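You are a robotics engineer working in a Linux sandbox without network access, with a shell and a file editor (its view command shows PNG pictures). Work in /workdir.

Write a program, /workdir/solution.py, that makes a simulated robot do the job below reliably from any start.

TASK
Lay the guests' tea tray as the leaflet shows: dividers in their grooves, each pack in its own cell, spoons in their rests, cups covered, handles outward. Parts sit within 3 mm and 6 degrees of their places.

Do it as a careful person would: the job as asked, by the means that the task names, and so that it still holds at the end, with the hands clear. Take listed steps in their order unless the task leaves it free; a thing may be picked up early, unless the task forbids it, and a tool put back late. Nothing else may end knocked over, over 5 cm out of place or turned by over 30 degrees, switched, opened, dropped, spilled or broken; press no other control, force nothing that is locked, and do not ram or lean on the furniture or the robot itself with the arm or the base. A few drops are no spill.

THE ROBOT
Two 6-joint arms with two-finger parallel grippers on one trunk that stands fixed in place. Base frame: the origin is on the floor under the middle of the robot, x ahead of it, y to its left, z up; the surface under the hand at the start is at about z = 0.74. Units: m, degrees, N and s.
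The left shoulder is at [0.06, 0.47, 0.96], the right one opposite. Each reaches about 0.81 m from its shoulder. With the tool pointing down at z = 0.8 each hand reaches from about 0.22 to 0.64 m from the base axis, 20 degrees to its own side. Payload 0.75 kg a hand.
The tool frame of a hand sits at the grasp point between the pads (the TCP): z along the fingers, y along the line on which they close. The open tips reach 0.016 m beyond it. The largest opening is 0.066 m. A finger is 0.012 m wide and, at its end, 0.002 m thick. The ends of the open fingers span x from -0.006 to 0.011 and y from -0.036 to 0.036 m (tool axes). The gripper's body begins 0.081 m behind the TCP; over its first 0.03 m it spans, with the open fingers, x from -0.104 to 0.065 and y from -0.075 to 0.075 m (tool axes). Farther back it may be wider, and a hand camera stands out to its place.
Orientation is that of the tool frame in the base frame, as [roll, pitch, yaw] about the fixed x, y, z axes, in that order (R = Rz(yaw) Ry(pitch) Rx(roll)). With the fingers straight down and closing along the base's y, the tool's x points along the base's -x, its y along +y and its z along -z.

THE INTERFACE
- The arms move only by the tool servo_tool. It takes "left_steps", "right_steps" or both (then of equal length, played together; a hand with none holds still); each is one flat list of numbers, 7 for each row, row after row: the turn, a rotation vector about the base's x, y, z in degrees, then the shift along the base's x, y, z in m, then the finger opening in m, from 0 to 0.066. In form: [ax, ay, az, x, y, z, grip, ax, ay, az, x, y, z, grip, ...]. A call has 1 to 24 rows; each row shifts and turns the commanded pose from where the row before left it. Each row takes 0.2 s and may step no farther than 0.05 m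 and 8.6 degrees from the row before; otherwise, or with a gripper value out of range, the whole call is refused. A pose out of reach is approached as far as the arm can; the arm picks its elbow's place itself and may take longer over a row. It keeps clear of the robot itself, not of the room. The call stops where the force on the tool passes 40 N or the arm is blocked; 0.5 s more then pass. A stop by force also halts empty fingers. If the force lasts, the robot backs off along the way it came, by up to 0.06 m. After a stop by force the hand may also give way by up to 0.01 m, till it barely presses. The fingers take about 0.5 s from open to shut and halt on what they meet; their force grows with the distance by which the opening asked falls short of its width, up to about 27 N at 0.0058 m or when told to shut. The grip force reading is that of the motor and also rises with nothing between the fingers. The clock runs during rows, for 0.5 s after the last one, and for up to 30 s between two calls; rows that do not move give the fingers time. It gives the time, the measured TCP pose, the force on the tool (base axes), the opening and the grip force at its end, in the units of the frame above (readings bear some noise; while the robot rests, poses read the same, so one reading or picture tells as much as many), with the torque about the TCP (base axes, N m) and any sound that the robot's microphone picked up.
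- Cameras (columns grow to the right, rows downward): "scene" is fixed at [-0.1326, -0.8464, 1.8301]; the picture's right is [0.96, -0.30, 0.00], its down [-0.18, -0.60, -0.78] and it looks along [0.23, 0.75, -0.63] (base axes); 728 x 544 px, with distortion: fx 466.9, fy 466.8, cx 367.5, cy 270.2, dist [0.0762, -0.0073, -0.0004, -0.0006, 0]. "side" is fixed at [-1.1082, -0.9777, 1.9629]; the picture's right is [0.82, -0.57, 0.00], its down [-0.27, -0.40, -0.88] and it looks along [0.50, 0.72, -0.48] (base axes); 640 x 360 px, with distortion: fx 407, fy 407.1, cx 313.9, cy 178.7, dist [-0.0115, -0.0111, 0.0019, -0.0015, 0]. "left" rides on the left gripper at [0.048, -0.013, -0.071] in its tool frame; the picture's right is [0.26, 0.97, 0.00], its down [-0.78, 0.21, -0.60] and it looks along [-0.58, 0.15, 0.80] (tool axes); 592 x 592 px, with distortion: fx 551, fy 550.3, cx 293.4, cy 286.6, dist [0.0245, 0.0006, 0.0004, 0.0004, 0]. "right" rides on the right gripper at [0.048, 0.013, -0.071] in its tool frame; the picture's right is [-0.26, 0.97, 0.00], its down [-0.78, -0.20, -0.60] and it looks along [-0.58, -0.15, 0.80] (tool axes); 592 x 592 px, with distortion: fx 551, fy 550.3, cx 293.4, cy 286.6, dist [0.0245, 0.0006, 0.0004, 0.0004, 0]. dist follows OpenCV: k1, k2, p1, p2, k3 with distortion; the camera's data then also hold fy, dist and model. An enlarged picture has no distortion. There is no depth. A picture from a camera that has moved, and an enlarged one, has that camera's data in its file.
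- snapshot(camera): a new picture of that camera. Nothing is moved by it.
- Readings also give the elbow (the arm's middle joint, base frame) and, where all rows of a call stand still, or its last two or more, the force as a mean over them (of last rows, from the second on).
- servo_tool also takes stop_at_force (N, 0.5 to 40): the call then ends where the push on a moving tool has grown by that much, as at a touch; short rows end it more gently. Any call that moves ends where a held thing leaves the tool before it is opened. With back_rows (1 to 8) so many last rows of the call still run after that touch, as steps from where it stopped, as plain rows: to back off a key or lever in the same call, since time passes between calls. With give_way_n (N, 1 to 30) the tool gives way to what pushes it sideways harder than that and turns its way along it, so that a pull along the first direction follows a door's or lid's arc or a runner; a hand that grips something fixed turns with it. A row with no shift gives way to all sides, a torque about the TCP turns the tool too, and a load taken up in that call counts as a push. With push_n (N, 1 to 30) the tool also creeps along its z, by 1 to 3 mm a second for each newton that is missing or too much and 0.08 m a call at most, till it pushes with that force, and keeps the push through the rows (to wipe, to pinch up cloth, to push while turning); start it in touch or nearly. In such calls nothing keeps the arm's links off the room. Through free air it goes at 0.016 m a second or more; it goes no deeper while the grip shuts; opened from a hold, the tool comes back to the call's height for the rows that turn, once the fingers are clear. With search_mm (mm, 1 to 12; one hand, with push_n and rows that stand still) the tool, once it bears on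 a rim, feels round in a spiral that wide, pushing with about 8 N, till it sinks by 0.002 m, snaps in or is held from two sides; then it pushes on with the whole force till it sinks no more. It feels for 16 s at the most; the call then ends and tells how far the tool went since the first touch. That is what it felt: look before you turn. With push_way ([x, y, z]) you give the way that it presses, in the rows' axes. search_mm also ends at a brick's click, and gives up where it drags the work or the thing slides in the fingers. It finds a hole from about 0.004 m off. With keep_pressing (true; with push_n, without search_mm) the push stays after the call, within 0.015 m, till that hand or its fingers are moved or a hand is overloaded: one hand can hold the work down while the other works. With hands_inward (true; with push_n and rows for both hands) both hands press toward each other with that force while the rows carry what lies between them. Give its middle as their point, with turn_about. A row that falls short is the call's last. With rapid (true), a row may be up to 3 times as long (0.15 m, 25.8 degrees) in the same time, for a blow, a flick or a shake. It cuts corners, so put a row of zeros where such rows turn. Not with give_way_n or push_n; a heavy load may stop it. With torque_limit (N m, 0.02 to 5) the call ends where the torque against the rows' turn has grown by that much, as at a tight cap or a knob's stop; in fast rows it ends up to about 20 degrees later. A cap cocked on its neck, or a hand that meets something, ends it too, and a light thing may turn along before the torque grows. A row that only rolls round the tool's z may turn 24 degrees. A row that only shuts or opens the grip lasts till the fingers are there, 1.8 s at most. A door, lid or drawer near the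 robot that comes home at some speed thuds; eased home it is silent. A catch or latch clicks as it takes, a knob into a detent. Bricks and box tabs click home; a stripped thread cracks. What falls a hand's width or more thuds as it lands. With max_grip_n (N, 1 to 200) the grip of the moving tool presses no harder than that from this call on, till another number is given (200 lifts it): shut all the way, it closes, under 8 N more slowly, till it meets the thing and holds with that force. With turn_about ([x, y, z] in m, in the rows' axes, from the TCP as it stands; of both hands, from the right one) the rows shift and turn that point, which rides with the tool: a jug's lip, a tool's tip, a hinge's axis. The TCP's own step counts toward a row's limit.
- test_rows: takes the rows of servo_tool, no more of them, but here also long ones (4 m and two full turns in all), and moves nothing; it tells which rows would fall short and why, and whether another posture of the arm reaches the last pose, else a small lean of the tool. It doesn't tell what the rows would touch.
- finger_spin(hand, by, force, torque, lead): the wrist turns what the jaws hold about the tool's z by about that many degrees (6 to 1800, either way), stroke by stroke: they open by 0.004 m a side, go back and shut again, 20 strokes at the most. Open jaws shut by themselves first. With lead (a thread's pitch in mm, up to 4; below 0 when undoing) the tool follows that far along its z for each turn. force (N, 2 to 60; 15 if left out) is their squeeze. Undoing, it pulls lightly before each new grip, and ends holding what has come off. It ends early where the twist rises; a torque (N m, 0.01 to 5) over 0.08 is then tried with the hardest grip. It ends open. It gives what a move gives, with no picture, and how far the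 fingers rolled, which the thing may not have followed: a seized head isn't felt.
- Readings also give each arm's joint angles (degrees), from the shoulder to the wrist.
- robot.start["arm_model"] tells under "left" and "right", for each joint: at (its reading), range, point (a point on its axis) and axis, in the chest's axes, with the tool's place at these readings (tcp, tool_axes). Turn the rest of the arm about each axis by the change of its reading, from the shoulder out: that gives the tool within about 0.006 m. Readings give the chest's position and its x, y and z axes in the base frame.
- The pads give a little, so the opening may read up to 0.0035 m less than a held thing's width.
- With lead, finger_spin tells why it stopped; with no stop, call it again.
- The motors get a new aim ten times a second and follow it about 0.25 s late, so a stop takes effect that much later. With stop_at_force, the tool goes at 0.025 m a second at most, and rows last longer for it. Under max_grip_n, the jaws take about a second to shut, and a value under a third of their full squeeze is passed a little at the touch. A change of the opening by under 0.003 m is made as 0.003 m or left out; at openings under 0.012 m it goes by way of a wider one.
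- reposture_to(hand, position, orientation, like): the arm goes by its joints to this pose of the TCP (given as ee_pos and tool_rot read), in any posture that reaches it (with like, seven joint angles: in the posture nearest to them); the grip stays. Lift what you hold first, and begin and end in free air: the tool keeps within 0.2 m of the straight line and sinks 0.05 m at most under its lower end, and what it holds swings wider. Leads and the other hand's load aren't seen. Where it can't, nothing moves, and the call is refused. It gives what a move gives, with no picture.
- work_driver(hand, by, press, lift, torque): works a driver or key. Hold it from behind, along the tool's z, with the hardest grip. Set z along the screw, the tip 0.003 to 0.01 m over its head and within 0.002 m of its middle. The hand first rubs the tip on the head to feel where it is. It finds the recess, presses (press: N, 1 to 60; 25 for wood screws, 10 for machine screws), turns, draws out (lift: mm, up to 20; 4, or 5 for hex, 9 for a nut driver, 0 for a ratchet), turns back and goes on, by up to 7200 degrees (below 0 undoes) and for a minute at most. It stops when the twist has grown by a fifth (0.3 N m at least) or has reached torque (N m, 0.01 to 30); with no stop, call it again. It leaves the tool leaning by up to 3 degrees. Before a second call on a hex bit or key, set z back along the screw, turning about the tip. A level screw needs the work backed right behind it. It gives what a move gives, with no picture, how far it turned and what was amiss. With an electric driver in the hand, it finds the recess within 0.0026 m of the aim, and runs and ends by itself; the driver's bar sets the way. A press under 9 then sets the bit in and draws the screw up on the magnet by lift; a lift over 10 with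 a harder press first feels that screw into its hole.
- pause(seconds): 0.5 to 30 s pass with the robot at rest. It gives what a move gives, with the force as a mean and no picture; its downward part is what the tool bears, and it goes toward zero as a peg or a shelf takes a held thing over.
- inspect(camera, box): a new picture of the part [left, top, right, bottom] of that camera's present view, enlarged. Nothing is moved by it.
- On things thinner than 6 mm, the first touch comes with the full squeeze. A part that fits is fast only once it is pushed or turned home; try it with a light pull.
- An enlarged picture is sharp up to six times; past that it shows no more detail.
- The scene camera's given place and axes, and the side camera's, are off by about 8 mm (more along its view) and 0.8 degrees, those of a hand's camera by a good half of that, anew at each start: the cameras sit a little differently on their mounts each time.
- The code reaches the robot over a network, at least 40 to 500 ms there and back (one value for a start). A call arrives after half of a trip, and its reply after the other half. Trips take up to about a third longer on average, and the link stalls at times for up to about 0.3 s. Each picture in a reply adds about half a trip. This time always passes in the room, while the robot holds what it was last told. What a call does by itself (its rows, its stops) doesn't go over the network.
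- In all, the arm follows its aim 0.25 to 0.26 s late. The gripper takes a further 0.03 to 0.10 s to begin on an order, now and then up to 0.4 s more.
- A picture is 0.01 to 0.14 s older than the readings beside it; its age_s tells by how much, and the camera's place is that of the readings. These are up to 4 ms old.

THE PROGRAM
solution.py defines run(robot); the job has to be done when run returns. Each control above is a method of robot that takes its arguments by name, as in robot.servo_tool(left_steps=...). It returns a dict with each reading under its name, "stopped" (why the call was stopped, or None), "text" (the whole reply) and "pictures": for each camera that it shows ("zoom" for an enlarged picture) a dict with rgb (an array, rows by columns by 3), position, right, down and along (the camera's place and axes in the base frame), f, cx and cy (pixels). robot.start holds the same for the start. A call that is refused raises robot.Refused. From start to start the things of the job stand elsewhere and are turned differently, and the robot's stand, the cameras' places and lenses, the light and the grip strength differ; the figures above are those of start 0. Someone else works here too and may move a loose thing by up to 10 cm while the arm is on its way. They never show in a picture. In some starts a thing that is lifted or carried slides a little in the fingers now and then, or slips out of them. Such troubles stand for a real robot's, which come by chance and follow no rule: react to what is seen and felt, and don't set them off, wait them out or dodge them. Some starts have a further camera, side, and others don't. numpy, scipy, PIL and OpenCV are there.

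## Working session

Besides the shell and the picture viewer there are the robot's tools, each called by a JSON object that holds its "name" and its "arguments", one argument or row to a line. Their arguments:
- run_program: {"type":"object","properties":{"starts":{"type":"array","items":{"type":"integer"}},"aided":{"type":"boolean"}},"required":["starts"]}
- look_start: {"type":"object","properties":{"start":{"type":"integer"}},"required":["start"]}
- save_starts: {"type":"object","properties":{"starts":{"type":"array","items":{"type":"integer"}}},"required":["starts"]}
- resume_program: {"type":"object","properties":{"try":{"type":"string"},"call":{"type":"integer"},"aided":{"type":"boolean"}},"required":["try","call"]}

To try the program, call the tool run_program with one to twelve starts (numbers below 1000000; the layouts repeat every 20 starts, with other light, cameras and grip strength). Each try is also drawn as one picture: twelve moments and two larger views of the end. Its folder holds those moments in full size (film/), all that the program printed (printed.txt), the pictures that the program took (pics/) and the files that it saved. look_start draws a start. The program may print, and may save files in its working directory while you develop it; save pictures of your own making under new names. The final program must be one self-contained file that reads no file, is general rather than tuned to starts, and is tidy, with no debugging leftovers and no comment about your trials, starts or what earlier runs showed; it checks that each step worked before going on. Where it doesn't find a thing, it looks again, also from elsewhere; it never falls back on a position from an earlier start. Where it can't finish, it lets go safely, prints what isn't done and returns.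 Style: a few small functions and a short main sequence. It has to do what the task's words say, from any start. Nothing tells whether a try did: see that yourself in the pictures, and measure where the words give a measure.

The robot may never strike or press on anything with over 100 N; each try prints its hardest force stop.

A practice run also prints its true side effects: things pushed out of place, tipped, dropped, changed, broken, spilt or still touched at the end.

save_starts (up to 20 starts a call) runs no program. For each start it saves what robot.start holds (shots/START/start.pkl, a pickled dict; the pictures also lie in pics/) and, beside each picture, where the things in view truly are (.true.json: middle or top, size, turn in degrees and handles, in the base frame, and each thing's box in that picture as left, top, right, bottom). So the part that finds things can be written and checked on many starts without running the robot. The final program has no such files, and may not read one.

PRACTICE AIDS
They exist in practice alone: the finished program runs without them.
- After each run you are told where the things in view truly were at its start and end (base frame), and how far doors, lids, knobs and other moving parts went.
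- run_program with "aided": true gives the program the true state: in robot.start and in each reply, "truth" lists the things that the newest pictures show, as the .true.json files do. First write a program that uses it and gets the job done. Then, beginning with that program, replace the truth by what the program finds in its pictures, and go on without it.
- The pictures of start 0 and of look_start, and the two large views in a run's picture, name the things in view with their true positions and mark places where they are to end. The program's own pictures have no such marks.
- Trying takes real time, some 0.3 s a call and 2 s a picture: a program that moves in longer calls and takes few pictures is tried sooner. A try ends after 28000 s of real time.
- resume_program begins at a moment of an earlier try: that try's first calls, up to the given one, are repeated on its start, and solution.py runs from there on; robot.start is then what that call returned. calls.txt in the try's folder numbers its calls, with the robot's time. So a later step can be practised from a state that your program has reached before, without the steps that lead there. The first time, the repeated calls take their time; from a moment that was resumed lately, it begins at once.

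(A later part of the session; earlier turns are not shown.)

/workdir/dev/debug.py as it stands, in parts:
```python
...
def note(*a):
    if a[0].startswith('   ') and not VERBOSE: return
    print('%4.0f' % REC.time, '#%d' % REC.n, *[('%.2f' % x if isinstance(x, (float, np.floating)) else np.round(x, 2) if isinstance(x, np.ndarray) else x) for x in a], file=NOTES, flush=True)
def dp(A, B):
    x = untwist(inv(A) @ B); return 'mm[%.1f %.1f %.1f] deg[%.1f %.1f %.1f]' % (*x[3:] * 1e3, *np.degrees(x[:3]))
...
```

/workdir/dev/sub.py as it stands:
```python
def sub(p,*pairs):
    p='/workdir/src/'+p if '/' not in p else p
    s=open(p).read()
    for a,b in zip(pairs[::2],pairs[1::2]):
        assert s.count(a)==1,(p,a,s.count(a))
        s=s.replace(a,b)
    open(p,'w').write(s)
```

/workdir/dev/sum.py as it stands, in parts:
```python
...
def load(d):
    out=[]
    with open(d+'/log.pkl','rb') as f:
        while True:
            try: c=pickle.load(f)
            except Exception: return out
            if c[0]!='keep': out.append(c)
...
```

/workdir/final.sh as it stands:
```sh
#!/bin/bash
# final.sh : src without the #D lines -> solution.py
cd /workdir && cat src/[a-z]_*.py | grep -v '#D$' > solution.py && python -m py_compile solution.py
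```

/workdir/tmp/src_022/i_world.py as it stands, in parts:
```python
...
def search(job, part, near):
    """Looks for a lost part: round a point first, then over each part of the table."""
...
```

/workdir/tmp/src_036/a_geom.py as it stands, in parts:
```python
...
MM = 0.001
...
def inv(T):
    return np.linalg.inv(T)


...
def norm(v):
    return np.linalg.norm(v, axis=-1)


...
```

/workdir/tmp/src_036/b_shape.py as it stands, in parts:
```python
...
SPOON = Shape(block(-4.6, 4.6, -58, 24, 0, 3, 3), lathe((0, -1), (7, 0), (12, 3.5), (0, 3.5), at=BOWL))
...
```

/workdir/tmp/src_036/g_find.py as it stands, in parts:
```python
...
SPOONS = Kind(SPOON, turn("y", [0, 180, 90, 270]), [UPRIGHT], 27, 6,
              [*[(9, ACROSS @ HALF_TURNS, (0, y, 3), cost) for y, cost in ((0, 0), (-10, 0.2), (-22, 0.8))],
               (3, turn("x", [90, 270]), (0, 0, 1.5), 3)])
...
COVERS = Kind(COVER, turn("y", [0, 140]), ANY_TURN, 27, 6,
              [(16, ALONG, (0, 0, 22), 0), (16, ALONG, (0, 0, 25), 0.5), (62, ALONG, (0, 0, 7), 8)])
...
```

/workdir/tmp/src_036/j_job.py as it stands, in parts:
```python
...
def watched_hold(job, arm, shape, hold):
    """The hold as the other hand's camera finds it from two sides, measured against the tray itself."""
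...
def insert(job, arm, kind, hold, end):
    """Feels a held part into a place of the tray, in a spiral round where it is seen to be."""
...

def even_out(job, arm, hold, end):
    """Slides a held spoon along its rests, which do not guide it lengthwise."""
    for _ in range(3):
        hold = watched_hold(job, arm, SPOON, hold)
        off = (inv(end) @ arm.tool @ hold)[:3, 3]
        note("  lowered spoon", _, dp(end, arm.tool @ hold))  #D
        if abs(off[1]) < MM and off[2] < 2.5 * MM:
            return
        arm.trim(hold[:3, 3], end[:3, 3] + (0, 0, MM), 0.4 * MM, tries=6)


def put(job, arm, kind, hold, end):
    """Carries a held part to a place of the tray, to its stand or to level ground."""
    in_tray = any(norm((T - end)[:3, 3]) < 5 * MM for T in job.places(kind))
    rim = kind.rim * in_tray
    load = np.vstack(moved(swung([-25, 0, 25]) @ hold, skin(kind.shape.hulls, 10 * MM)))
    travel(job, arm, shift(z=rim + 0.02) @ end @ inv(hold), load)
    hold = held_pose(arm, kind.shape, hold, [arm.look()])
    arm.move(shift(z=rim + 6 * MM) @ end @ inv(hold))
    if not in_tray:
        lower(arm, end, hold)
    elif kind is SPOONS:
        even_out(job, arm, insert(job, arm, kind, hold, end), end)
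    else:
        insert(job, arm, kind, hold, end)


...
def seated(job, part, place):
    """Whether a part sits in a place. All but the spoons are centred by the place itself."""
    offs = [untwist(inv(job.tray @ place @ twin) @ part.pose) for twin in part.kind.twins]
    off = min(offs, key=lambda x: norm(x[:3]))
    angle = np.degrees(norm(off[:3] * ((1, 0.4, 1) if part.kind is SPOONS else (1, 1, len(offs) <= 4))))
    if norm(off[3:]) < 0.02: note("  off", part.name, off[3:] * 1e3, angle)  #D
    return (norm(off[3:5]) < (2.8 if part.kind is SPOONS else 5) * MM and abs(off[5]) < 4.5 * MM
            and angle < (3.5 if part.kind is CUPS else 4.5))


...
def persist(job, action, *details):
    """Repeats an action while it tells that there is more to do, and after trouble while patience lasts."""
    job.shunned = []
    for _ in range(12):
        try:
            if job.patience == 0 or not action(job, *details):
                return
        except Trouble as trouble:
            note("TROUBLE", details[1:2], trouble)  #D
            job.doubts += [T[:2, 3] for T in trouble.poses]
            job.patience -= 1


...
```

```bash
cd /workdir && cat > dev/c5.py <<'EOF'
import sys,glob,pickle,re,numpy as np
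sys.argv=['x','none'];exec(open('/workdir/dev/sum.py').read())
A=[];B=[];V=[]
for d in sorted(glob.glob('/workdir/runs/03[2-6]_start*')):
    C=load(d);tr=[c for c in C if 'truth' in c[2]][-1][2]['truth'];T={n:[t for t in tr if t['name']==n] for n in('tea tray','tea cup','cup cover')}
    if not T['tea tray']: continue
    t=T['tea tray'][0];a=np.radians(t['yaw']);R=np.array([[np.cos(a),np.sin(a)],[-np.sin(a),np.cos(a)]])
    notes=open(d+'/notes.txt').read();off=lambda n:[np.array(x.split(),float) for x in re.findall(r'off %s \[(.*?)\]'%n,notes)[-2:]]
    line=d[-11:]
    for c in T['tea cup']:
        ax=np.array(c['centre'][:2])*1e3-11.25*np.array([np.cos(np.radians(c['yaw'])),np.sin(np.radians(c['yaw']))]);p=R@(ax-np.array(t['centre'][:2])*1e3);e=p-(np.sign(p[0])*108,-40)
        k=[R@(np.array(v['centre'][:2])*1e3-ax) for v in T['cup cover']];k=min(k,key=np.linalg.norm) if k else [99,99]
        if np.linalg.norm(e)<6 and np.linalg.norm(k)<6: A.append(e);B.append(k);line+=f' | {np.sign(p[0]):+.0f} cup {e.round(1)} cover-cup {k.round(1)}'
    o=off('cover');V+=[np.linalg.norm(x[:2]) for x in o]
    if max([np.linalg.norm(x[:2]) for x in o]+[0])>2.0 or '036' in d: print(line,' seen',[x[:2].round(1) for x in o])
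for n,X in(('cup',A),('cover-cup',B),('sum',np.add(A,B))): r=np.linalg.norm(X,axis=1);print(n,len(r),np.percentile(r,[25,50,75,90,100]).round(2))
print('seen',np.percentile(V,[25,50,75,90,100]).round(2))
EOF
python dev/c5.py
```

```text
032_start33 | +1 cup [-0.7  0.6] cover-cup [-0.7  1.1] | -1 cup [-0.6  0.1] cover-cup [ 0.8 -0.1]  seen [array([ 2. , -1.6]), array([-0.4, -1. ])]
033_start34 | +1 cup [ 1.4 -1. ] cover-cup [ 0.2 -0.8] | -1 cup [-0.2  0.3] cover-cup [-1.3 -0.5]  seen [array([-2.2, -0.5]), array([1.1, 0.7])]
033_start45 | -1 cup [ 0.1 -0.5] cover-cup [0.8 1.3] | +1 cup [0.4 0. ] cover-cup [-2.7 -1. ]  seen [array([-2.5,  0.3]), array([ 0.5, -0.2])]
033_start48 | +1 cup [-0.7  0.4] cover-cup [ 0.1 -1. ] | -1 cup [ 0.1 -0.6] cover-cup [ 1.8 -0.1]  seen [array([ 0.2, -0. ]), array([-2.9, -0.2])]
033_start69 | -1 cup [-0.8 -0.5] cover-cup [-0.3  1.8] | +1 cup [-1.   0.7] cover-cup [-1.8  0.7]  seen [array([ 0.6, -2.3]), array([ 0.9, -0.1])]
033_start72 | +1 cup [ 1.1 -0.9] cover-cup [ 1.2 -1. ] | -1 cup [-0.5  0.3] cover-cup [ 0.7 -0.4]  seen [array([-3.1,  0.4]), array([-0.8, -0.5])]
035_start61 | -1 cup [-0.1 -1.1] cover-cup [-0.2 -0.8] | +1 cup [0.5 0.1] cover-cup [0.2 1.8]  seen [array([ 0.5, -2. ]), array([ 0. , -0.5])]
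035_start78 | -1 cup [0.4 0.8] cover-cup [-1.2 -0.7] | +1 cup [ 1.  -1.8] cover-cup [1.4 2. ]  seen [array([0.9, 0.4]), array([-1.8, -1.5])]
36_start103 | +1 cup [0.1 2.3] cover-cup [1.2 1.5] | -1 cup [-0.4 -0.4] cover-cup [ 0.8 -0.4]  seen [array([ 0.3, -0.5]), array([-2.3, -0.8])]
36_start106 | +1 cup [ 0.8 -1.6] cover-cup [ 0.2 -1.4] | -1 cup [-0.8  0.8] cover-cup [ 0.8 -0.8]  seen [array([-0.9,  0.1]), array([-0.6,  2.4])]
36_start107 | +1 cup [-0.2  0.5] cover-cup [0.3 1. ] | -1 cup [-0.7  0.1] cover-cup [-0.3 -0.8]  seen [array([ 1.5, -0.6]), array([-0.1, -0.4])]
36_start109 | -1 cup [-0.8 -0.7] cover-cup [0.7 0. ] | +1 cup [-0.   0.8] cover-cup [ 1.3 -0.1]  seen [array([-0.8,  0.1]), array([1.1, 0.3])]
36_start110 | +1 cup [-1.1 -1.3] cover-cup [0.2 0.6] | -1 cup [-1.3  0.3] cover-cup [1.8 0.1]  seen [array([ 0. , -0.5]), array([1.4, 0.6])]
36_start111 | +1 cup [-0.2  0.3] cover-cup [ 0.1 -0.8] | -1 cup [0.3 0.2] cover-cup [ 2.8 -0.2]  seen [array([-2.4, -0. ]), array([-0. ,  0.8])]
36_start113 | +1 cup [1.  1.7] cover-cup [-1.8  1. ] | -1 cup [-0.5  0.3] cover-cup [0.9 0.5]  seen [array([ 0.1, -1.6]), array([ 0.8, -0.9])]
36_start115 | +1 cup [ 1.  -0.6] cover-cup [0.2 0.2] | -1 cup [-0.8 -0.5] cover-cup [ 1.9 -2.1]  seen [array([-1.4, -0.7]), array([-0.6,  2. ])]
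36_start117 | -1 cup [ 1.  -1.5] cover-cup [ 0.8 -0.4] | +1 cup [0.4 0.9] cover-cup [-0.7 -1. ]  seen [array([-1.2, -0.2]), array([0.3, 1.1])]
36_start119 | +1 cup [-0.1  0.9] cover-cup [0.3 0.4] | -1 cup [-1.  -0.6] cover-cup [-0.3 -0.8]  seen [array([ 0.3, -0.2]), array([1.1, 2. ])]
cup 72 [0.6  0.98 1.32 1.73 2.34]
cover-cup 72 [0.84 1.37 1.8  2.04 2.91]
sum 72 [0.81 1.3  2.   2.77 4.02]
seen [0.71 1.13 1.77 2.36 3.15]
```

```bash
cd /workdir && for r in 036_start103 036_start106 036_start111 036_start115 036_start119 033_start72 033_start48; do echo == $r; awk '/CARRY cover/{f=1} f' runs/$r/notes.txt | grep -E "CARRY|watched|lower|confirm cover|enter" | sed -E 's/ +/ /g; s/^ ?[0-9]+ //' | cut -c1-110 | grep -v "confirm cover 0.[0-9]* [0-9][0-9] " ; done 2>&1 | head -120
```

```text
== 036_start103
#757 CARRY cover right 8.82 [ 0.46 -0.31] 0.25 [0.33 0.13] 0.00 lean [24.06 24. ] 16 
#761 confirm cover 0.59 100 mm[-0.5 0.3 0.2] deg[0.1 -0.2 -0.0]
#766 confirm cover 0.56 102 mm[0.1 -0.1 -0.1] deg[0.0 -0.1 0.0]
#777 watched 0.64 1 mm[-0.2 -0.1 0.3] deg[-0.0 0.2 -0.1]
#788 enter [-0.58 -0.35 -2.5 ] [1.1 0.6 1.2]
#789 lower mm[-0.4 0.1 0.4] deg[-0.2 -0.1 0.3] [3.2 8. 4.1]
#789 lowered to 0.42 try 1 mm[-0.4 0.1 0.4] deg[-0.2 -0.1 0.3]
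#792 confirm cover 0.59 103 mm[-1.6 -0.9 0.2] deg[-0.0 -0.3 0.0]
#792 CARRY cover left 0.76 [0.33 0.13] 0.00 [0.54 0.12] 0.00 lean [8. 8.] 16 
#796 confirm cover 0.50 104 mm[0.2 -2.2 0.6] deg[0.1 -0.1 0.0]
#798 confirm cover 0.54 103 mm[-0.0 0.2 -0.2] deg[-0.0 -0.1 -0.0]
#807 watched 0.58 1 mm[0.9 0.2 0.6] deg[-0.0 0.3 -0.0]
#818 enter [-0.63 0.09 -5.18] [-5.4 4.1 1.4]
#818 lowered to 0.82 try 1 mm[-0.6 -0.3 0.8] deg[-0.2 1.1 0.1]
#821 confirm cover 0.50 110 mm[-0.9 -0.2 0.2] deg[0.1 -0.2 0.0]
#821 CARRY cover right 2.68 [ 0.37 -0.29] 0.25 [0.33 0.13] 0.00 lean [23.99 24. ] 16 
#825 confirm cover 0.55 101 mm[-0.3 0.4 -0.2] deg[0.2 -0.3 -0.0]
#828 confirm cover 0.54 103 mm[-0.1 -0.1 0.1] deg[-0.0 -0.0 0.0]
#841 watched 0.64 1 mm[0.2 0.2 -0.2] deg[0.0 0.1 -0.1]
#847 enter [-0.77 -0.72 -1.17] [0.1 1.1 1.3]
#848 enter [-1.37 -2.29 -5.41] [-1.5 -0.8 4.3]
#848 lowered to 0.59 try 1 mm[-2.6 -0.7 0.6] deg[-0.4 0.8 -0.1]
#851 confirm cover 0.58 104 mm[-1.6 -0.9 0.1] deg[-0.1 -0.3 0.0]
#862 confirm cover 0.67 407 mm[-2.3 -0.8 0.5] deg[0.2 0.3 0.0]
#862 confirm cover 0.51 148 mm[0.3 -0.5 0.6] deg[0.2 -0.1 -0.0]
== 036_start106
#644 CARRY cover right 5.26 [ 0.43 -0.29] 0.19 [0.34 0.03] 0.00 lean [7.85 8. ] 16 
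#648 confirm cover 0.54 103 mm[-0.3 0.3 0.5] deg[-0.0 -0.4 -0.0]
#650 confirm cover 0.51 101 mm[-0.3 0.0 0.4] deg[-0.0 0.0 0.0]
#662 watched 0.45 15 mm[-2.1 -0.2 -2.7] deg[0.5 0.8 0.1]
#674 enter [-0.6 -0.41 -2.37] [-2.7 -4.1 3.5]
#675 enter [-1.06 -1.82 -4.15] [0.5 1.1 6.6]
#676 lower mm[0.8 0.1 2.1] deg[0.1 -0.5 -0.0] [ 0.1 1.2 14.1]
#676 lowered to 2.14 try 1 mm[0.8 0.1 2.1] deg[0.1 -0.5 -0.0]
#679 confirm cover 0.43 103 mm[-0.9 0.9 0.2] deg[-0.1 -0.3 -0.0]
#679 CARRY cover left 0.49 [0.34 0.03] 0.00 [0.34 0.24] 0.00 lean [0. 0.] 16 
#683 confirm cover 0.59 111 mm[-0.4 -0.6 0.9] deg[0.1 -0.1 -0.0]
#686 confirm cover 0.54 105 mm[0.1 0.1 0.2] deg[0.0 0.0 -0.0]
#696 watched 0.58 1 mm[0.2 0.1 -0.1] deg[-0.0 0.2 0.0]
#706 enter [-1.24 1.29 -3.63] [-1. 0.3 -0.1]
#707 lower mm[-0.4 0.2 -0.3] deg[0.1 -0.0 -0.0] [-2. 1.2 15.4]
#707 lowered to -0.32 try 1 mm[-0.4 0.2 -0.3] deg[0.1 -0.0 -0.0]
#710 confirm cover 0.52 111 mm[-0.8 -0.1 0.3] deg[0.0 -0.3 -0.0]
#710 CARRY cover right 1.04 [ 0.31 -0.31] 0.25 [0.34 0.03] 0.00 lean [0.25 0. ] 16 
#714 confirm cover 0.51 110 mm[-0.3 0.5 1.3] deg[-0.0 -0.4 -0.0]
#716 confirm cover 0.55 103 mm[0.0 -0.1 -0.1] deg[0.1 0.0 0.0]
#725 watched 0.51 1 mm[1.9 -3.5 1.4] deg[-0.1 0.2 -0.3]
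#727 enter [-0.45 -0.96 -2.31] [-1.8 -2.5 0.5]
#728 enter [-0.46 -1.47 -3.71] [-2. -5.6 2.7]
#729 lower mm[1.1 -0.4 2.1] deg[-0.2 -0.4 0.3] [3.9 7.3 2.8]
#729 lowered to 2.05 try 1 mm[1.1 -0.4 2.1] deg[-0.2 -0.4 0.3]
#732 confirm cover 0.51 108 mm[-0.4 3.2 0.3] deg[-0.2 -0.2 0.0]
#742 confirm cover 0.64 392 mm[-0.6 2.4 0.4] deg[-0.1 0.1 0.1]
#742 confirm cover 0.69 491 mm[-0.9 0.1 0.7] deg[0.0 -0.0 0.0]
== 036_start111
#644 CARRY cover right 2.03 [ 0.54 -0.41] 0.13 [0.37 0.11] 0.00 lean [24.02 24. ] 16 
#659 watched 0.64 1 mm[0.3 0.3 0.3] deg[0.0 0.2 -0.0]
#670 enter [-0.95 -2.72 -5.78] [-1. -2. 1.1]
#670 lowered to 0.22 try 1 mm[-2.9 -0.3 0.2] deg[-0.0 1.1 -0.3]
#673 CARRY cover right 0.47 [ 0.45 -0.45] 0.08 [ 0.39 -0.11] 0.00 lean [0.08 0. ] 16 
#677 confirm cover 0.53 110 mm[0.0 -0.5 0.9] deg[-0.1 -0.0 -0.0]
#694 watched 0.46 15 mm[-1.0 -0.2 -1.6] deg[-0.2 0.4 0.0]
#700 enter [-1.39 -0.97 -5.52] [-3. -3.4 -1.1]
#700 lowered to 0.48 try 1 mm[-1.6 0.5 0.5] deg[-0.0 1.2 0.2]
#703 confirm cover 0.46 109 mm[-0.1 0.3 0.3] deg[-0.1 -0.3 -0.0]
#713 confirm cover 0.70 546 mm[-0.0 0.9 0.7] deg[0.1 0.1 -0.0]
#713 confirm cover 0.70 262 mm[-2.4 -0.0 0.3] deg[-0.1 0.0 0.0]
== 036_start115
#671 CARRY cover right 4.15 [ 0.46 -0.31] 0.47 [0.35 0.17] 0.00 lean [40. 40.] 16 
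#675 confirm cover 0.63 117 mm[0.0 0.5 -0.1] deg[0.3 -0.4 0.0]
#677 confirm cover 0.57 133 mm[-0.2 -0.0 -0.2] deg[0.0 -0.0 -0.0]
#687 watched 0.61 1 mm[-0.0 -0.6 -0.0] deg[0.2 0.2 0.1]
#698 enter [-0.64 0.1 -2.03] [-0.8 -2.7 0.6]
#699 enter [-1.87 -0.79 -5.3 ] [-0.5 -0.6 0.6]
#699 lowered to 0.70 try 1 mm[-1.3 1.5 0.7] deg[0.1 0.8 0.3]
#702 confirm cover 0.61 103 mm[-0.6 2.1 0.1] deg[-0.1 -0.2 -0.0]
#702 CARRY cover right 0.57 [ 0.37 -0.34] 0.15 [ 0.34 -0.05] 0.00 lean [0.15 0. ] 16 
#706 confirm cover 0.52 116 mm[0.2 0.6 0.2] deg[-0.1 -0.3 -0.0]
#708 confirm cover 0.61 118 mm[-0.1 0.1 0.1] deg[-0.1 -0.0 0.0]
#719 watched 0.54 1 mm[0.2 -0.5 -0.6] deg[0.0 0.6 0.1]
#723 enter [-0.58 -0.71 -2.49] [-5. -5.3 3.6]
#724 enter [-0.35 -0.29 -2.59] [-4.1 -6.8 7.9]
#725 lower mm[1.5 0.4 3.3] deg[-0.2 -0.4 0.1] [1.9 2.5 5.2]
#725 lowered to 3.32 try 1 mm[1.5 0.4 3.3] deg[-0.2 -0.4 0.1]
#728 confirm cover 0.47 118 mm[-1.0 -0.2 0.4] deg[-0.0 -0.2 0.0]
#738 confirm cover 0.64 278 mm[-0.6 2.0 -0.2] deg[-0.1 0.1 -0.0]
#738 confirm cover 0.60 410 mm[-1.5 -0.7 0.6] deg[0.0 0.0 -0.0]
== 036_start119
#666 CARRY cover right 4.14 [ 0.49 -0.34] 0.27 [0.4 0.15] 0.00 lean [39.83 40. ] 16 
#683 watched 0.70 1 mm[1.1 -0.2 0.8] deg[0.5 -0.0 0.0]
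#694 enter [ 0.02 1.37 -0.63] [-4.5 -8.1 0.2]
#695 enter [ 0.3 1.44 -3.62] [-2.3 -5.1 1.1]
#696 lower mm[2.4 -0.4 0.8] deg[0.1 -0.4 -0.1] [5.3 7.7 1.8]
#696 lowered to 0.83 try 1 mm[2.4 -0.4 0.8] deg[0.1 -0.4 -0.1]
#699 CARRY cover right 0.59 [ 0.39 -0.3 ] 0.21 [ 0.41 -0.07] 0.00 lean [0.21 0. ] 16 
#703 confirm cover 0.45 109 mm[-0.2 0.0 0.6] deg[-0.1 -0.3 -0.0]
#714 watched 0.54 1 mm[1.0 0.2 0.0] deg[-0.0 0.2 0.0]
#722 enter [-1.22 -0.81 -4.72] [-3.2 -5.2 0.1]
#723 lower mm[0.4 0.3 0.8] deg[0.1 -0.1 -0.3] [4. 4.8 2.6]
#723 lowered to 0.82 try 1 mm[0.4 0.3 0.8] deg[0.1 -0.1 -0.3]
#726 confirm cover 0.48 109 mm[0.0 0.2 0.3] deg[-0.2 -0.2 0.0]
#736 confirm cover 0.60 517 mm[1.1 2.0 0.5] deg[-0.1 0.0 -0.0]
#736 confirm cover 0.74 310 mm[0.3 -0.2 0.7] deg[-0.2 0.1 -0.0]
== 033_start72
#655 CARRY cover right 5.85 [ 0.44 -0.25] 0.30 [0.33 0.21] 0.00 lean [48.09 48. ] 16 
#661 confirm cover 0.54 100 mm[-0.1 -0.1 0.2] deg[0.0 -0.0 -0.0]
#672 watched 0.71 1 mm[0.5 1.1 0.5] deg[0.1 0.0 -0.0]
#674 enter [ 0.27 -0.92 -5.04] [-2.1 -6.1 1.5]
#674 lowered to 0.96 try 1 mm[-0.7 -0.7 1.0] deg[-0.1 0.9 -0.4]
#677 CARRY cover right 0.71 [ 0.3 -0.31] 0.34 [ 0.34 -0. ] 0.00 lean [0.34 0. ] 16 
#681 confirm cover 0.48 110 mm[1.5 0.9 0.6] deg[0.1 -0.2 -0.0]
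#683 confirm cover 0.56 100 mm[0.3 -0.2 -0.3] deg[-0.0 -0.1 -0.0]
#692 watched 0.51 1 mm[4.4 0.3 2.3] deg[-0.1 -0.1 -0.0]
#696 enter [-0.15 -0.8 -1.78] [-1. -2.2 0.9]
#697 enter [-0.26 -0.77 -2.98] [ 0. -0.4 4.5]
#698 lower mm[1.0 -0.0 2.6] deg[-0.1 -0.3 -0.0] [3.6 5.3 3.8]
#698 lowered to 2.63 try 1 mm[1.0 -0.0 2.6] deg[-0.1 -0.3 -0.0]
#701 confirm cover 0.47 110 mm[-3.2 -0.1 0.2] deg[-0.0 -0.2 -0.0]
#712 confirm cover 0.56 469 mm[-3.2 -0.2 0.9] deg[0.4 0.2 0.0]
```

```bash
cd /workdir && cat > tmp/ed.py <<'EOF'
import sys; sys.path.insert(0,'dev')
from sub import sub
sub('src/j_job.py','''def even_out(job, arm, hold, end):
    """Slides a held spoon along its rests, which do not guide it lengthwise."""
    for _ in range(3):
        hold = watched_hold(job, arm, SPOON, hold)
        off = (inv(end) @ arm.tool @ hold)[:3, 3]
        note("  lowered spoon", _, dp(end, arm.tool @ hold))  #D
        if abs(off[1]) < MM and off[2] < 2.5 * MM:
            return
''','''def even_out(job, arm, kind, hold, end):
    """Slides a held spoon along its rests, or a cover on its cup, to the middle of the play that it has there."""
    for _ in range(3):
        hold = watched_hold(job, arm, kind.shape, hold)
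        off = (inv(end) @ arm.tool @ hold)[:3, 3]
        note("  lowered even", _, dp(end, arm.tool @ hold))  #D
        if (abs(off * (kind is COVERS, 1, 0.4)) < MM).all():
            return
''','''    elif kind is SPOONS:
        even_out(job, arm, insert(job, arm, kind, hold, end), end)
''','''    elif kind in (SPOONS, COVERS):
        even_out(job, arm, kind, insert(job, arm, kind, hold, end), end)
''','''    """Whether a part sits in a place. All but the spoons are centred by the place itself."""''','''    """Whether a part sits in a place. All but spoons and covers are centred well enough by the place itself."""''',
'''    return (norm(off[3:5]) < (2.8 if part.kind is SPOONS else 5) * MM and abs(off[5]) < 4.5 * MM
''','''    return (norm(off[3:5]) < {SPOONS: 2.8, COVERS: 2.5}.get(part.kind, 5) * MM and abs(off[5]) < 4.5 * MM
''')
EOF
python tmp/ed.py; dev/tl.sh 036_start103 676 716 "." 140; grep -h "off spoon" runs/03[3-6]*/notes.txt | grep -v "\[0. 0. 0.\]" | python -c "
import sys,re,numpy as np
X=np.array([np.array(re.search(r'\[(.*)\]',l)[1].split(),float) for l in sys.stdin]);r=np.linalg.norm(X[:,:2],axis=1);print(len(r),np.percentile(r,[50,75,90,97,100]))"
```

```text
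#677 confirm cup 0.74 105 mm[-0.3 -0.3 0.4] deg[0.0 -0.0 0.4]
#677 CARRY cup left 2.00 [ 0.4 -0.07] 0.00 [0.33 0.13] 0.00 lean [16. 16.] 60 
#681 confirm cup 0.71 86 mm[0.6 -1.1 -0.4] deg[0.0 -0.1 -0.1]
#686 trim 3 [-1.51 -2.29 -0.4 ] [-0.06 0.21 -0.61]
#687 confirm cup 0.70 98 mm[0.3 -0.2 -0.1] deg[-0.1 -0.1 -0.1]
#692 trim 3 [ 1.68 12.63 2.82] [0.23 0.5 0.43]
#693 gripped 0.00 mm[16.6 5.3 18.8] deg[0.8 1.9 -0.5]
#695 TROUBLE ('cup',) the grip missed
#695 REVIEW [ 0.4 -0.07]
#709 fixture 0 [(0.71), (0.71)] mm[0.0 0.0 0.0] deg[-0.0 -0.0 -0.0]
#709 fixture 2 [(0.66), (0.66)] mm[0.3 0.0 0.0] deg[-0.0 -0.0 -0.0]
#709 confirm bottle 0.68 678 mm[-0.0 -0.0 0.7] deg[-0.2 0.2 0.2]
#709 confirm sugar 0.80 477 mm[-0.7 0.1 0.1] deg[-0.1 0.7 -0.4]
#709 confirm coffee 0.77 292 mm[0.2 -0.3 0.1] deg[-0.4 -0.0 -0.3]
#709 confirm breakfast tea 0.80 203 mm[-0.7 -0.1 0.2] deg[0.4 0.5 0.0]
#709 fallen cup 0.71 [444. -84. 740.] 0 0.71 [444. -84. 740.] 0 0.23 [445. -57. 749.] 23
#709 located cup 0.71 [444.41 -83.78 740.46] 0.16
#711 handle 162 mm[-0.1 -0.0 -0.0] deg[-0.0 -0.0 0.0]
#711 CARRY cup left 6.34 [ 0.44 -0.08] 0.19 [0.33 0.13] 0.00 lean [39.81 40. ] 60 
#715 confirm cup 0.74 100 mm[0.7 0.1 -1.2] deg[-0.1 0.3 0.5]
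209 [0.87281155 1.28390031 1.63303973 2.20277187 2.65936083]
```

```bash
cd /workdir && ./final.sh && awk 'length>120{print FILENAME": "FNR": "$0}' solution.py; grep -nE "\bnote\(|\bkeep\(|\bdp\(|state\(|truth|open\(|#" solution.py | grep -v "^[0-9]*:# ---" ; wc -l solution.py; python - <<'EOF'
import ast,re,collections,builtins
s=open('/workdir/solution.py').read();t=ast.parse(s)
loads=collections.Counter(n.id for n in ast.walk(t) if isinstance(n,ast.Name) and isinstance(n.ctx,ast.Load));attrs=collections.Counter(n.attr for n in ast.walk(t) if isinstance(n,ast.Attribute) and isinstance(n.ctx,ast.Load))
stores={n.id for n in ast.walk(t) if isinstance(n,ast.Name) and isinstance(n.ctx,ast.Store)}|{n.name for n in ast.walk(t) if isinstance(n,(ast.FunctionDef,ast.ClassDef))}|{a.arg for n in ast.walk(t) if isinstance(n,ast.arguments) for a in n.args+n.kwonlyargs+[x for x in (n.vararg,n.kwarg) if x]}|{(a.asname or a.name) for n in ast.walk(t) if isinstance(n,(ast.Import,ast.ImportFrom)) for a in n.names}|{n.name for n in ast.walk(t) if isinstance(n,ast.ExceptHandler)}
print('undefined',[k for k in loads if k not in stores and not hasattr(builtins,k)])
print('unused',[k for k in stores if k and not loads[k] and not attrs[k]])
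print('attr never read',{n.attr for n in ast.walk(t) if isinstance(n,ast.Attribute) and isinstance(n.ctx,ast.Store) and not attrs[n.attr]})
for f in ast.walk(t):
    if isinstance(f,ast.FunctionDef):
        L={n.id for n in ast.walk(f) if isinstance(n,ast.Name) and isinstance(n.ctx,ast.Load)};S={n.id for n in ast.walk(f) if isinstance(n,ast.Name) and isinstance(n.ctx,ast.Store)}|{a.arg for a in f.args.args}
        if S-L-{'_','self'}: print(f.name,S-L)
EOF
cat src/f_calibrate.py
```

```text
279:COLOURS = {  # hue and saturation, each from and to
767:    def state(x):
776:        poses = state(x)
788:    return state(x), np.median(norm(r))
836:STEPS = [  # the leaflet's steps; places in the tray's frame
1789:        for _ in range(3):  # the arm is soft, so its aim has to run ahead
1896:        for step in 2 * STEPS:  # the second round mends what was disturbed later
1904 solution.py
undefined []
unused ['run', '_']
attr never read set()


# ---------------------------------------------------------------- calibration

AREA = (0.2, 0.76), (-0.56, 0.72)
STAGES = ((12, 8, 5, 3, 2), spread(2, 10)), ((6, 4, 2, 1), spread(1, 4)), ((2, 1, 1), spread(0.5, 2))


def calibrate_camera(arm, views):
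    """Finds the camera's seat from the fingers' outline, and its colour cast from the table."""
    still = copy.copy(views[0])
    still.rgb = np.minimum(np.sort([view.rgb for view in views], 0)[-2], 110)
    still.pose, still.blind = arm.given_mount, 0 * still.blind
    shadow = copy.copy(still)
    _, bright = cv2.threshold(cv2.GaussianBlur(still.rgb.max(2), (0, 0), 1), 0, 90, cv2.THRESH_OTSU)
    shadow.rgb = cv2.cvtColor(cv2.GaussianBlur(bright, (0, 0), 1), cv2.COLOR_GRAY2RGB)
    fits = [fit(fingers(66), shift(*start), [shadow], (12, 8, 5, 3, 2, 1), spread(0.4, 5))
            for start in itertools.product((-7 * MM, 0, 7 * MM), repeat=3)]
    T = fit(fingers(66), max(fits, key=lambda f: f[1])[0], [still], (2, 1, 1), spread(0.1, 2))[0]
    note("mount", max(f[1] for f in fits), dp(np.eye(4), T))  #D
    arm.mount = inv(T) @ arm.given_mount
    arm.lens.pose = arm.mount
    arm.lens.mask(fingers(66), np.eye(4), 1 * MM)
    tints = []
    for view in views:
        view.pose, view.blind = arm.camera(view), arm.lens.blind
        pixels = view.project(grid((0.3, 0.7), (-0.5, 0.6), 0.01, TABLE))
        u, v = pixels[view.shows(pixels)].astype(int).T
        tints.append(cv2.blur(view.rgb, (5, 5))[v, u] + 1.0)
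    tints = np.vstack(tints)
    tints = tints[tints[:, 1] > 30] / tints[tints[:, 1] > 30, 1:2]
    arm.cast = np.float32(np.median(tints[tints[:, 0] < np.percentile(tints[:, 0], 35)], 0) / (0.83, 1, 0.84))


def align_views(arms, views):
    """Rough joint offsets: those with which all views show the wood in the same places."""
    points = grid(*AREA, 0.012, TABLE + 0.014)

    def disagreement(x, woods):
        values = []
        for view, wood in zip(views, woods):
            view.arm.errors = np.pad(x.reshape(-1, 6)[arms.index(view.arm)], (0, 12))
            view.pose = view.arm.camera(view)
            values.append(cv2.remap(wood, np.float32(view.project(points) / 2), None, cv2.INTER_LINEAR))
        wood, seen = np.moveaxis(values, -1, 0)
        mean = wood.sum(0) / (seen.sum(0) + 1e-3)
        return np.r_[(wood - mean * seen).ravel(), x / np.tile(ERROR_SPREAD[:6], 2)]

    x = np.zeros(12)
    for blur in (12, 5):
        woods = []
        for view in views:
            seen = np.pad(view.blind[16:-16:2, 16:-16:2] == 0, 8)
            woods.append(cv2.GaussianBlur(np.float32(np.dstack([view.coloured("wood") & seen, seen])), (0, 0), blur))
        for _ in range(5):
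            r = disagreement(x, woods)
            J = np.array([disagreement(x + 0.2 * e, woods) - r for e in np.eye(12)]).T / 0.2
            x = x - np.linalg.solve(J.T @ J, J.T @ r)
    disagreement(x, woods)


def find_slab(views, shape, ys, yaws, taken=()):
    """The pose on the table at which a wooden slab best covers the wood, and the table lies round it."""
    step, points = 0.005, grid(*AREA, 0.005, TABLE + 0.014)
    evidence = np.float32(votes(views, "wood", points) - votes(views, "table", points))
    for other, T in taken:
        evidence[other.depth(moved(inv(T), points - (0, 0, 0.01)).reshape(-1, 3)).reshape(evidence.shape) > 0] = -0.3
    best = []
    for yaw in yaws:
        local = moved(turn("z", -yaw), grid((-0.25, 0.251), (-0.25, 0.251), step))[..., :2]
        outside = (abs(local) - shape.corners[:, :2].max(0)).max(-1)
        template = np.float32(np.clip(-outside / step, -1, 1) * np.where(abs(outside) < 0.02, 1, 0.3 * (outside < 0)))
        match = cv2.filter2D(evidence, -1, template, borderType=cv2.BORDER_CONSTANT)
        match[(points[..., 1] < ys[0]) | (points[..., 1] > ys[1])] = -np.inf
        best.append((match.max(), yaw, *points.reshape(-1, 3)[match.argmax(), :2]))
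    _, yaw, x, y = max(best)
    return shift(x, y, TABLE) @ turn("z", yaw)


def find_fixtures(views):
    """Rough poses of the tray, the board with the rack and the board with the spoons."""
    T = find_slab(views, TRAY, (-0.15, 0.27), range(0, 180, 3))
    T = max(T, T @ turn("z", 180), key=lambda T: sum(fit(TRAY, T, [view], *STAGES[0])[1] for view in views))
    found = [(TRAY, T)]
    for shape, ys in ((RACK_BOARD, (0.2, 0.7)), (SPOON_BOARD, (-0.55, -0.05))):
        found.append((shape, find_slab(views, shape, ys, range(-135, -45, 3), found)))
    return found


def bundle(arms, views, fixtures, reaches, freedom):
    """Fits the fixtures in each view, then their poses and the arms' errors to all these fits. Gives the misfit too."""
    sightings = []
    for view, (k, (shape, T)) in itertools.product(views, enumerate(fixtures)):
        seen, score, information = fit_about(shape, T, [view], reaches, freedom)
        if score > 0.25:
            doubt = inv(information - np.diag(0.99 * freedom ** -2.0)) * 4 + np.diag(spread(0.1, 0.4) ** 2)
            sightings.append((views.index(view), k, inv(seen) @ view.pose, np.linalg.cholesky(inv(doubt)).T))

    def state(x):
        for arm, errors in zip(arms, x[:36].reshape(2, 18)):
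            arm.errors = errors * ERROR_SPREAD
        for view in views:
            view.pose = view.arm.camera(view)
        return [(shape, shift(dx / 100, dy / 100) @ T @ turn("z", yaw))
                for (shape, T), (dx, dy, yaw) in zip(fixtures, x[36:].reshape(-1, 3))]

    def misfit(x):
        poses = state(x)
        return np.array([root @ untwist(back @ inv(views[i].pose) @ poses[k][1]) for i, k, back, root in sightings])

    x = np.r_[np.ravel([arm.errors / ERROR_SPREAD for arm in arms]), np.zeros(3 * len(fixtures))]
    prior = np.diag(np.where(np.arange(len(x)) < 36, 1, 0.01))
    r = misfit(x)
    J = np.stack([misfit(x + 0.01 * e) - r for e in np.eye(len(x))], -1) / 0.01
    for scale in (100, 30, 10, 5, 3, 3, 3):
        weighted = J / (1 + (norm(r) / scale) ** 2)[:, None, None]
        information = np.einsum("nij,nik->jk", weighted, J) + prior
        x = x - np.linalg.solve(information, np.einsum("nij,ni->j", weighted, r) + prior @ x)
        r = misfit(x)
    return state(x), np.median(norm(r))
```

```bash
cd /workdir && python - <<'EOF'
import sys; sys.path.insert(0,'dev')
from sub import sub
sub('src/j_job.py','''    except Trouble as trouble:
        print("Stopped:", trouble)''','''    except (Trouble, robot.Refused) as trouble:
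        print("Stopped:", trouble)''')
EOF
./final.sh && rm -rf tmp/src_037 && cp -r src tmp/src_037 && cp solution.py tmp/final_037.py && md5sum solution.py
```

```text
00aec1475c9be349e2a160bed4d6f268  solution.py
```

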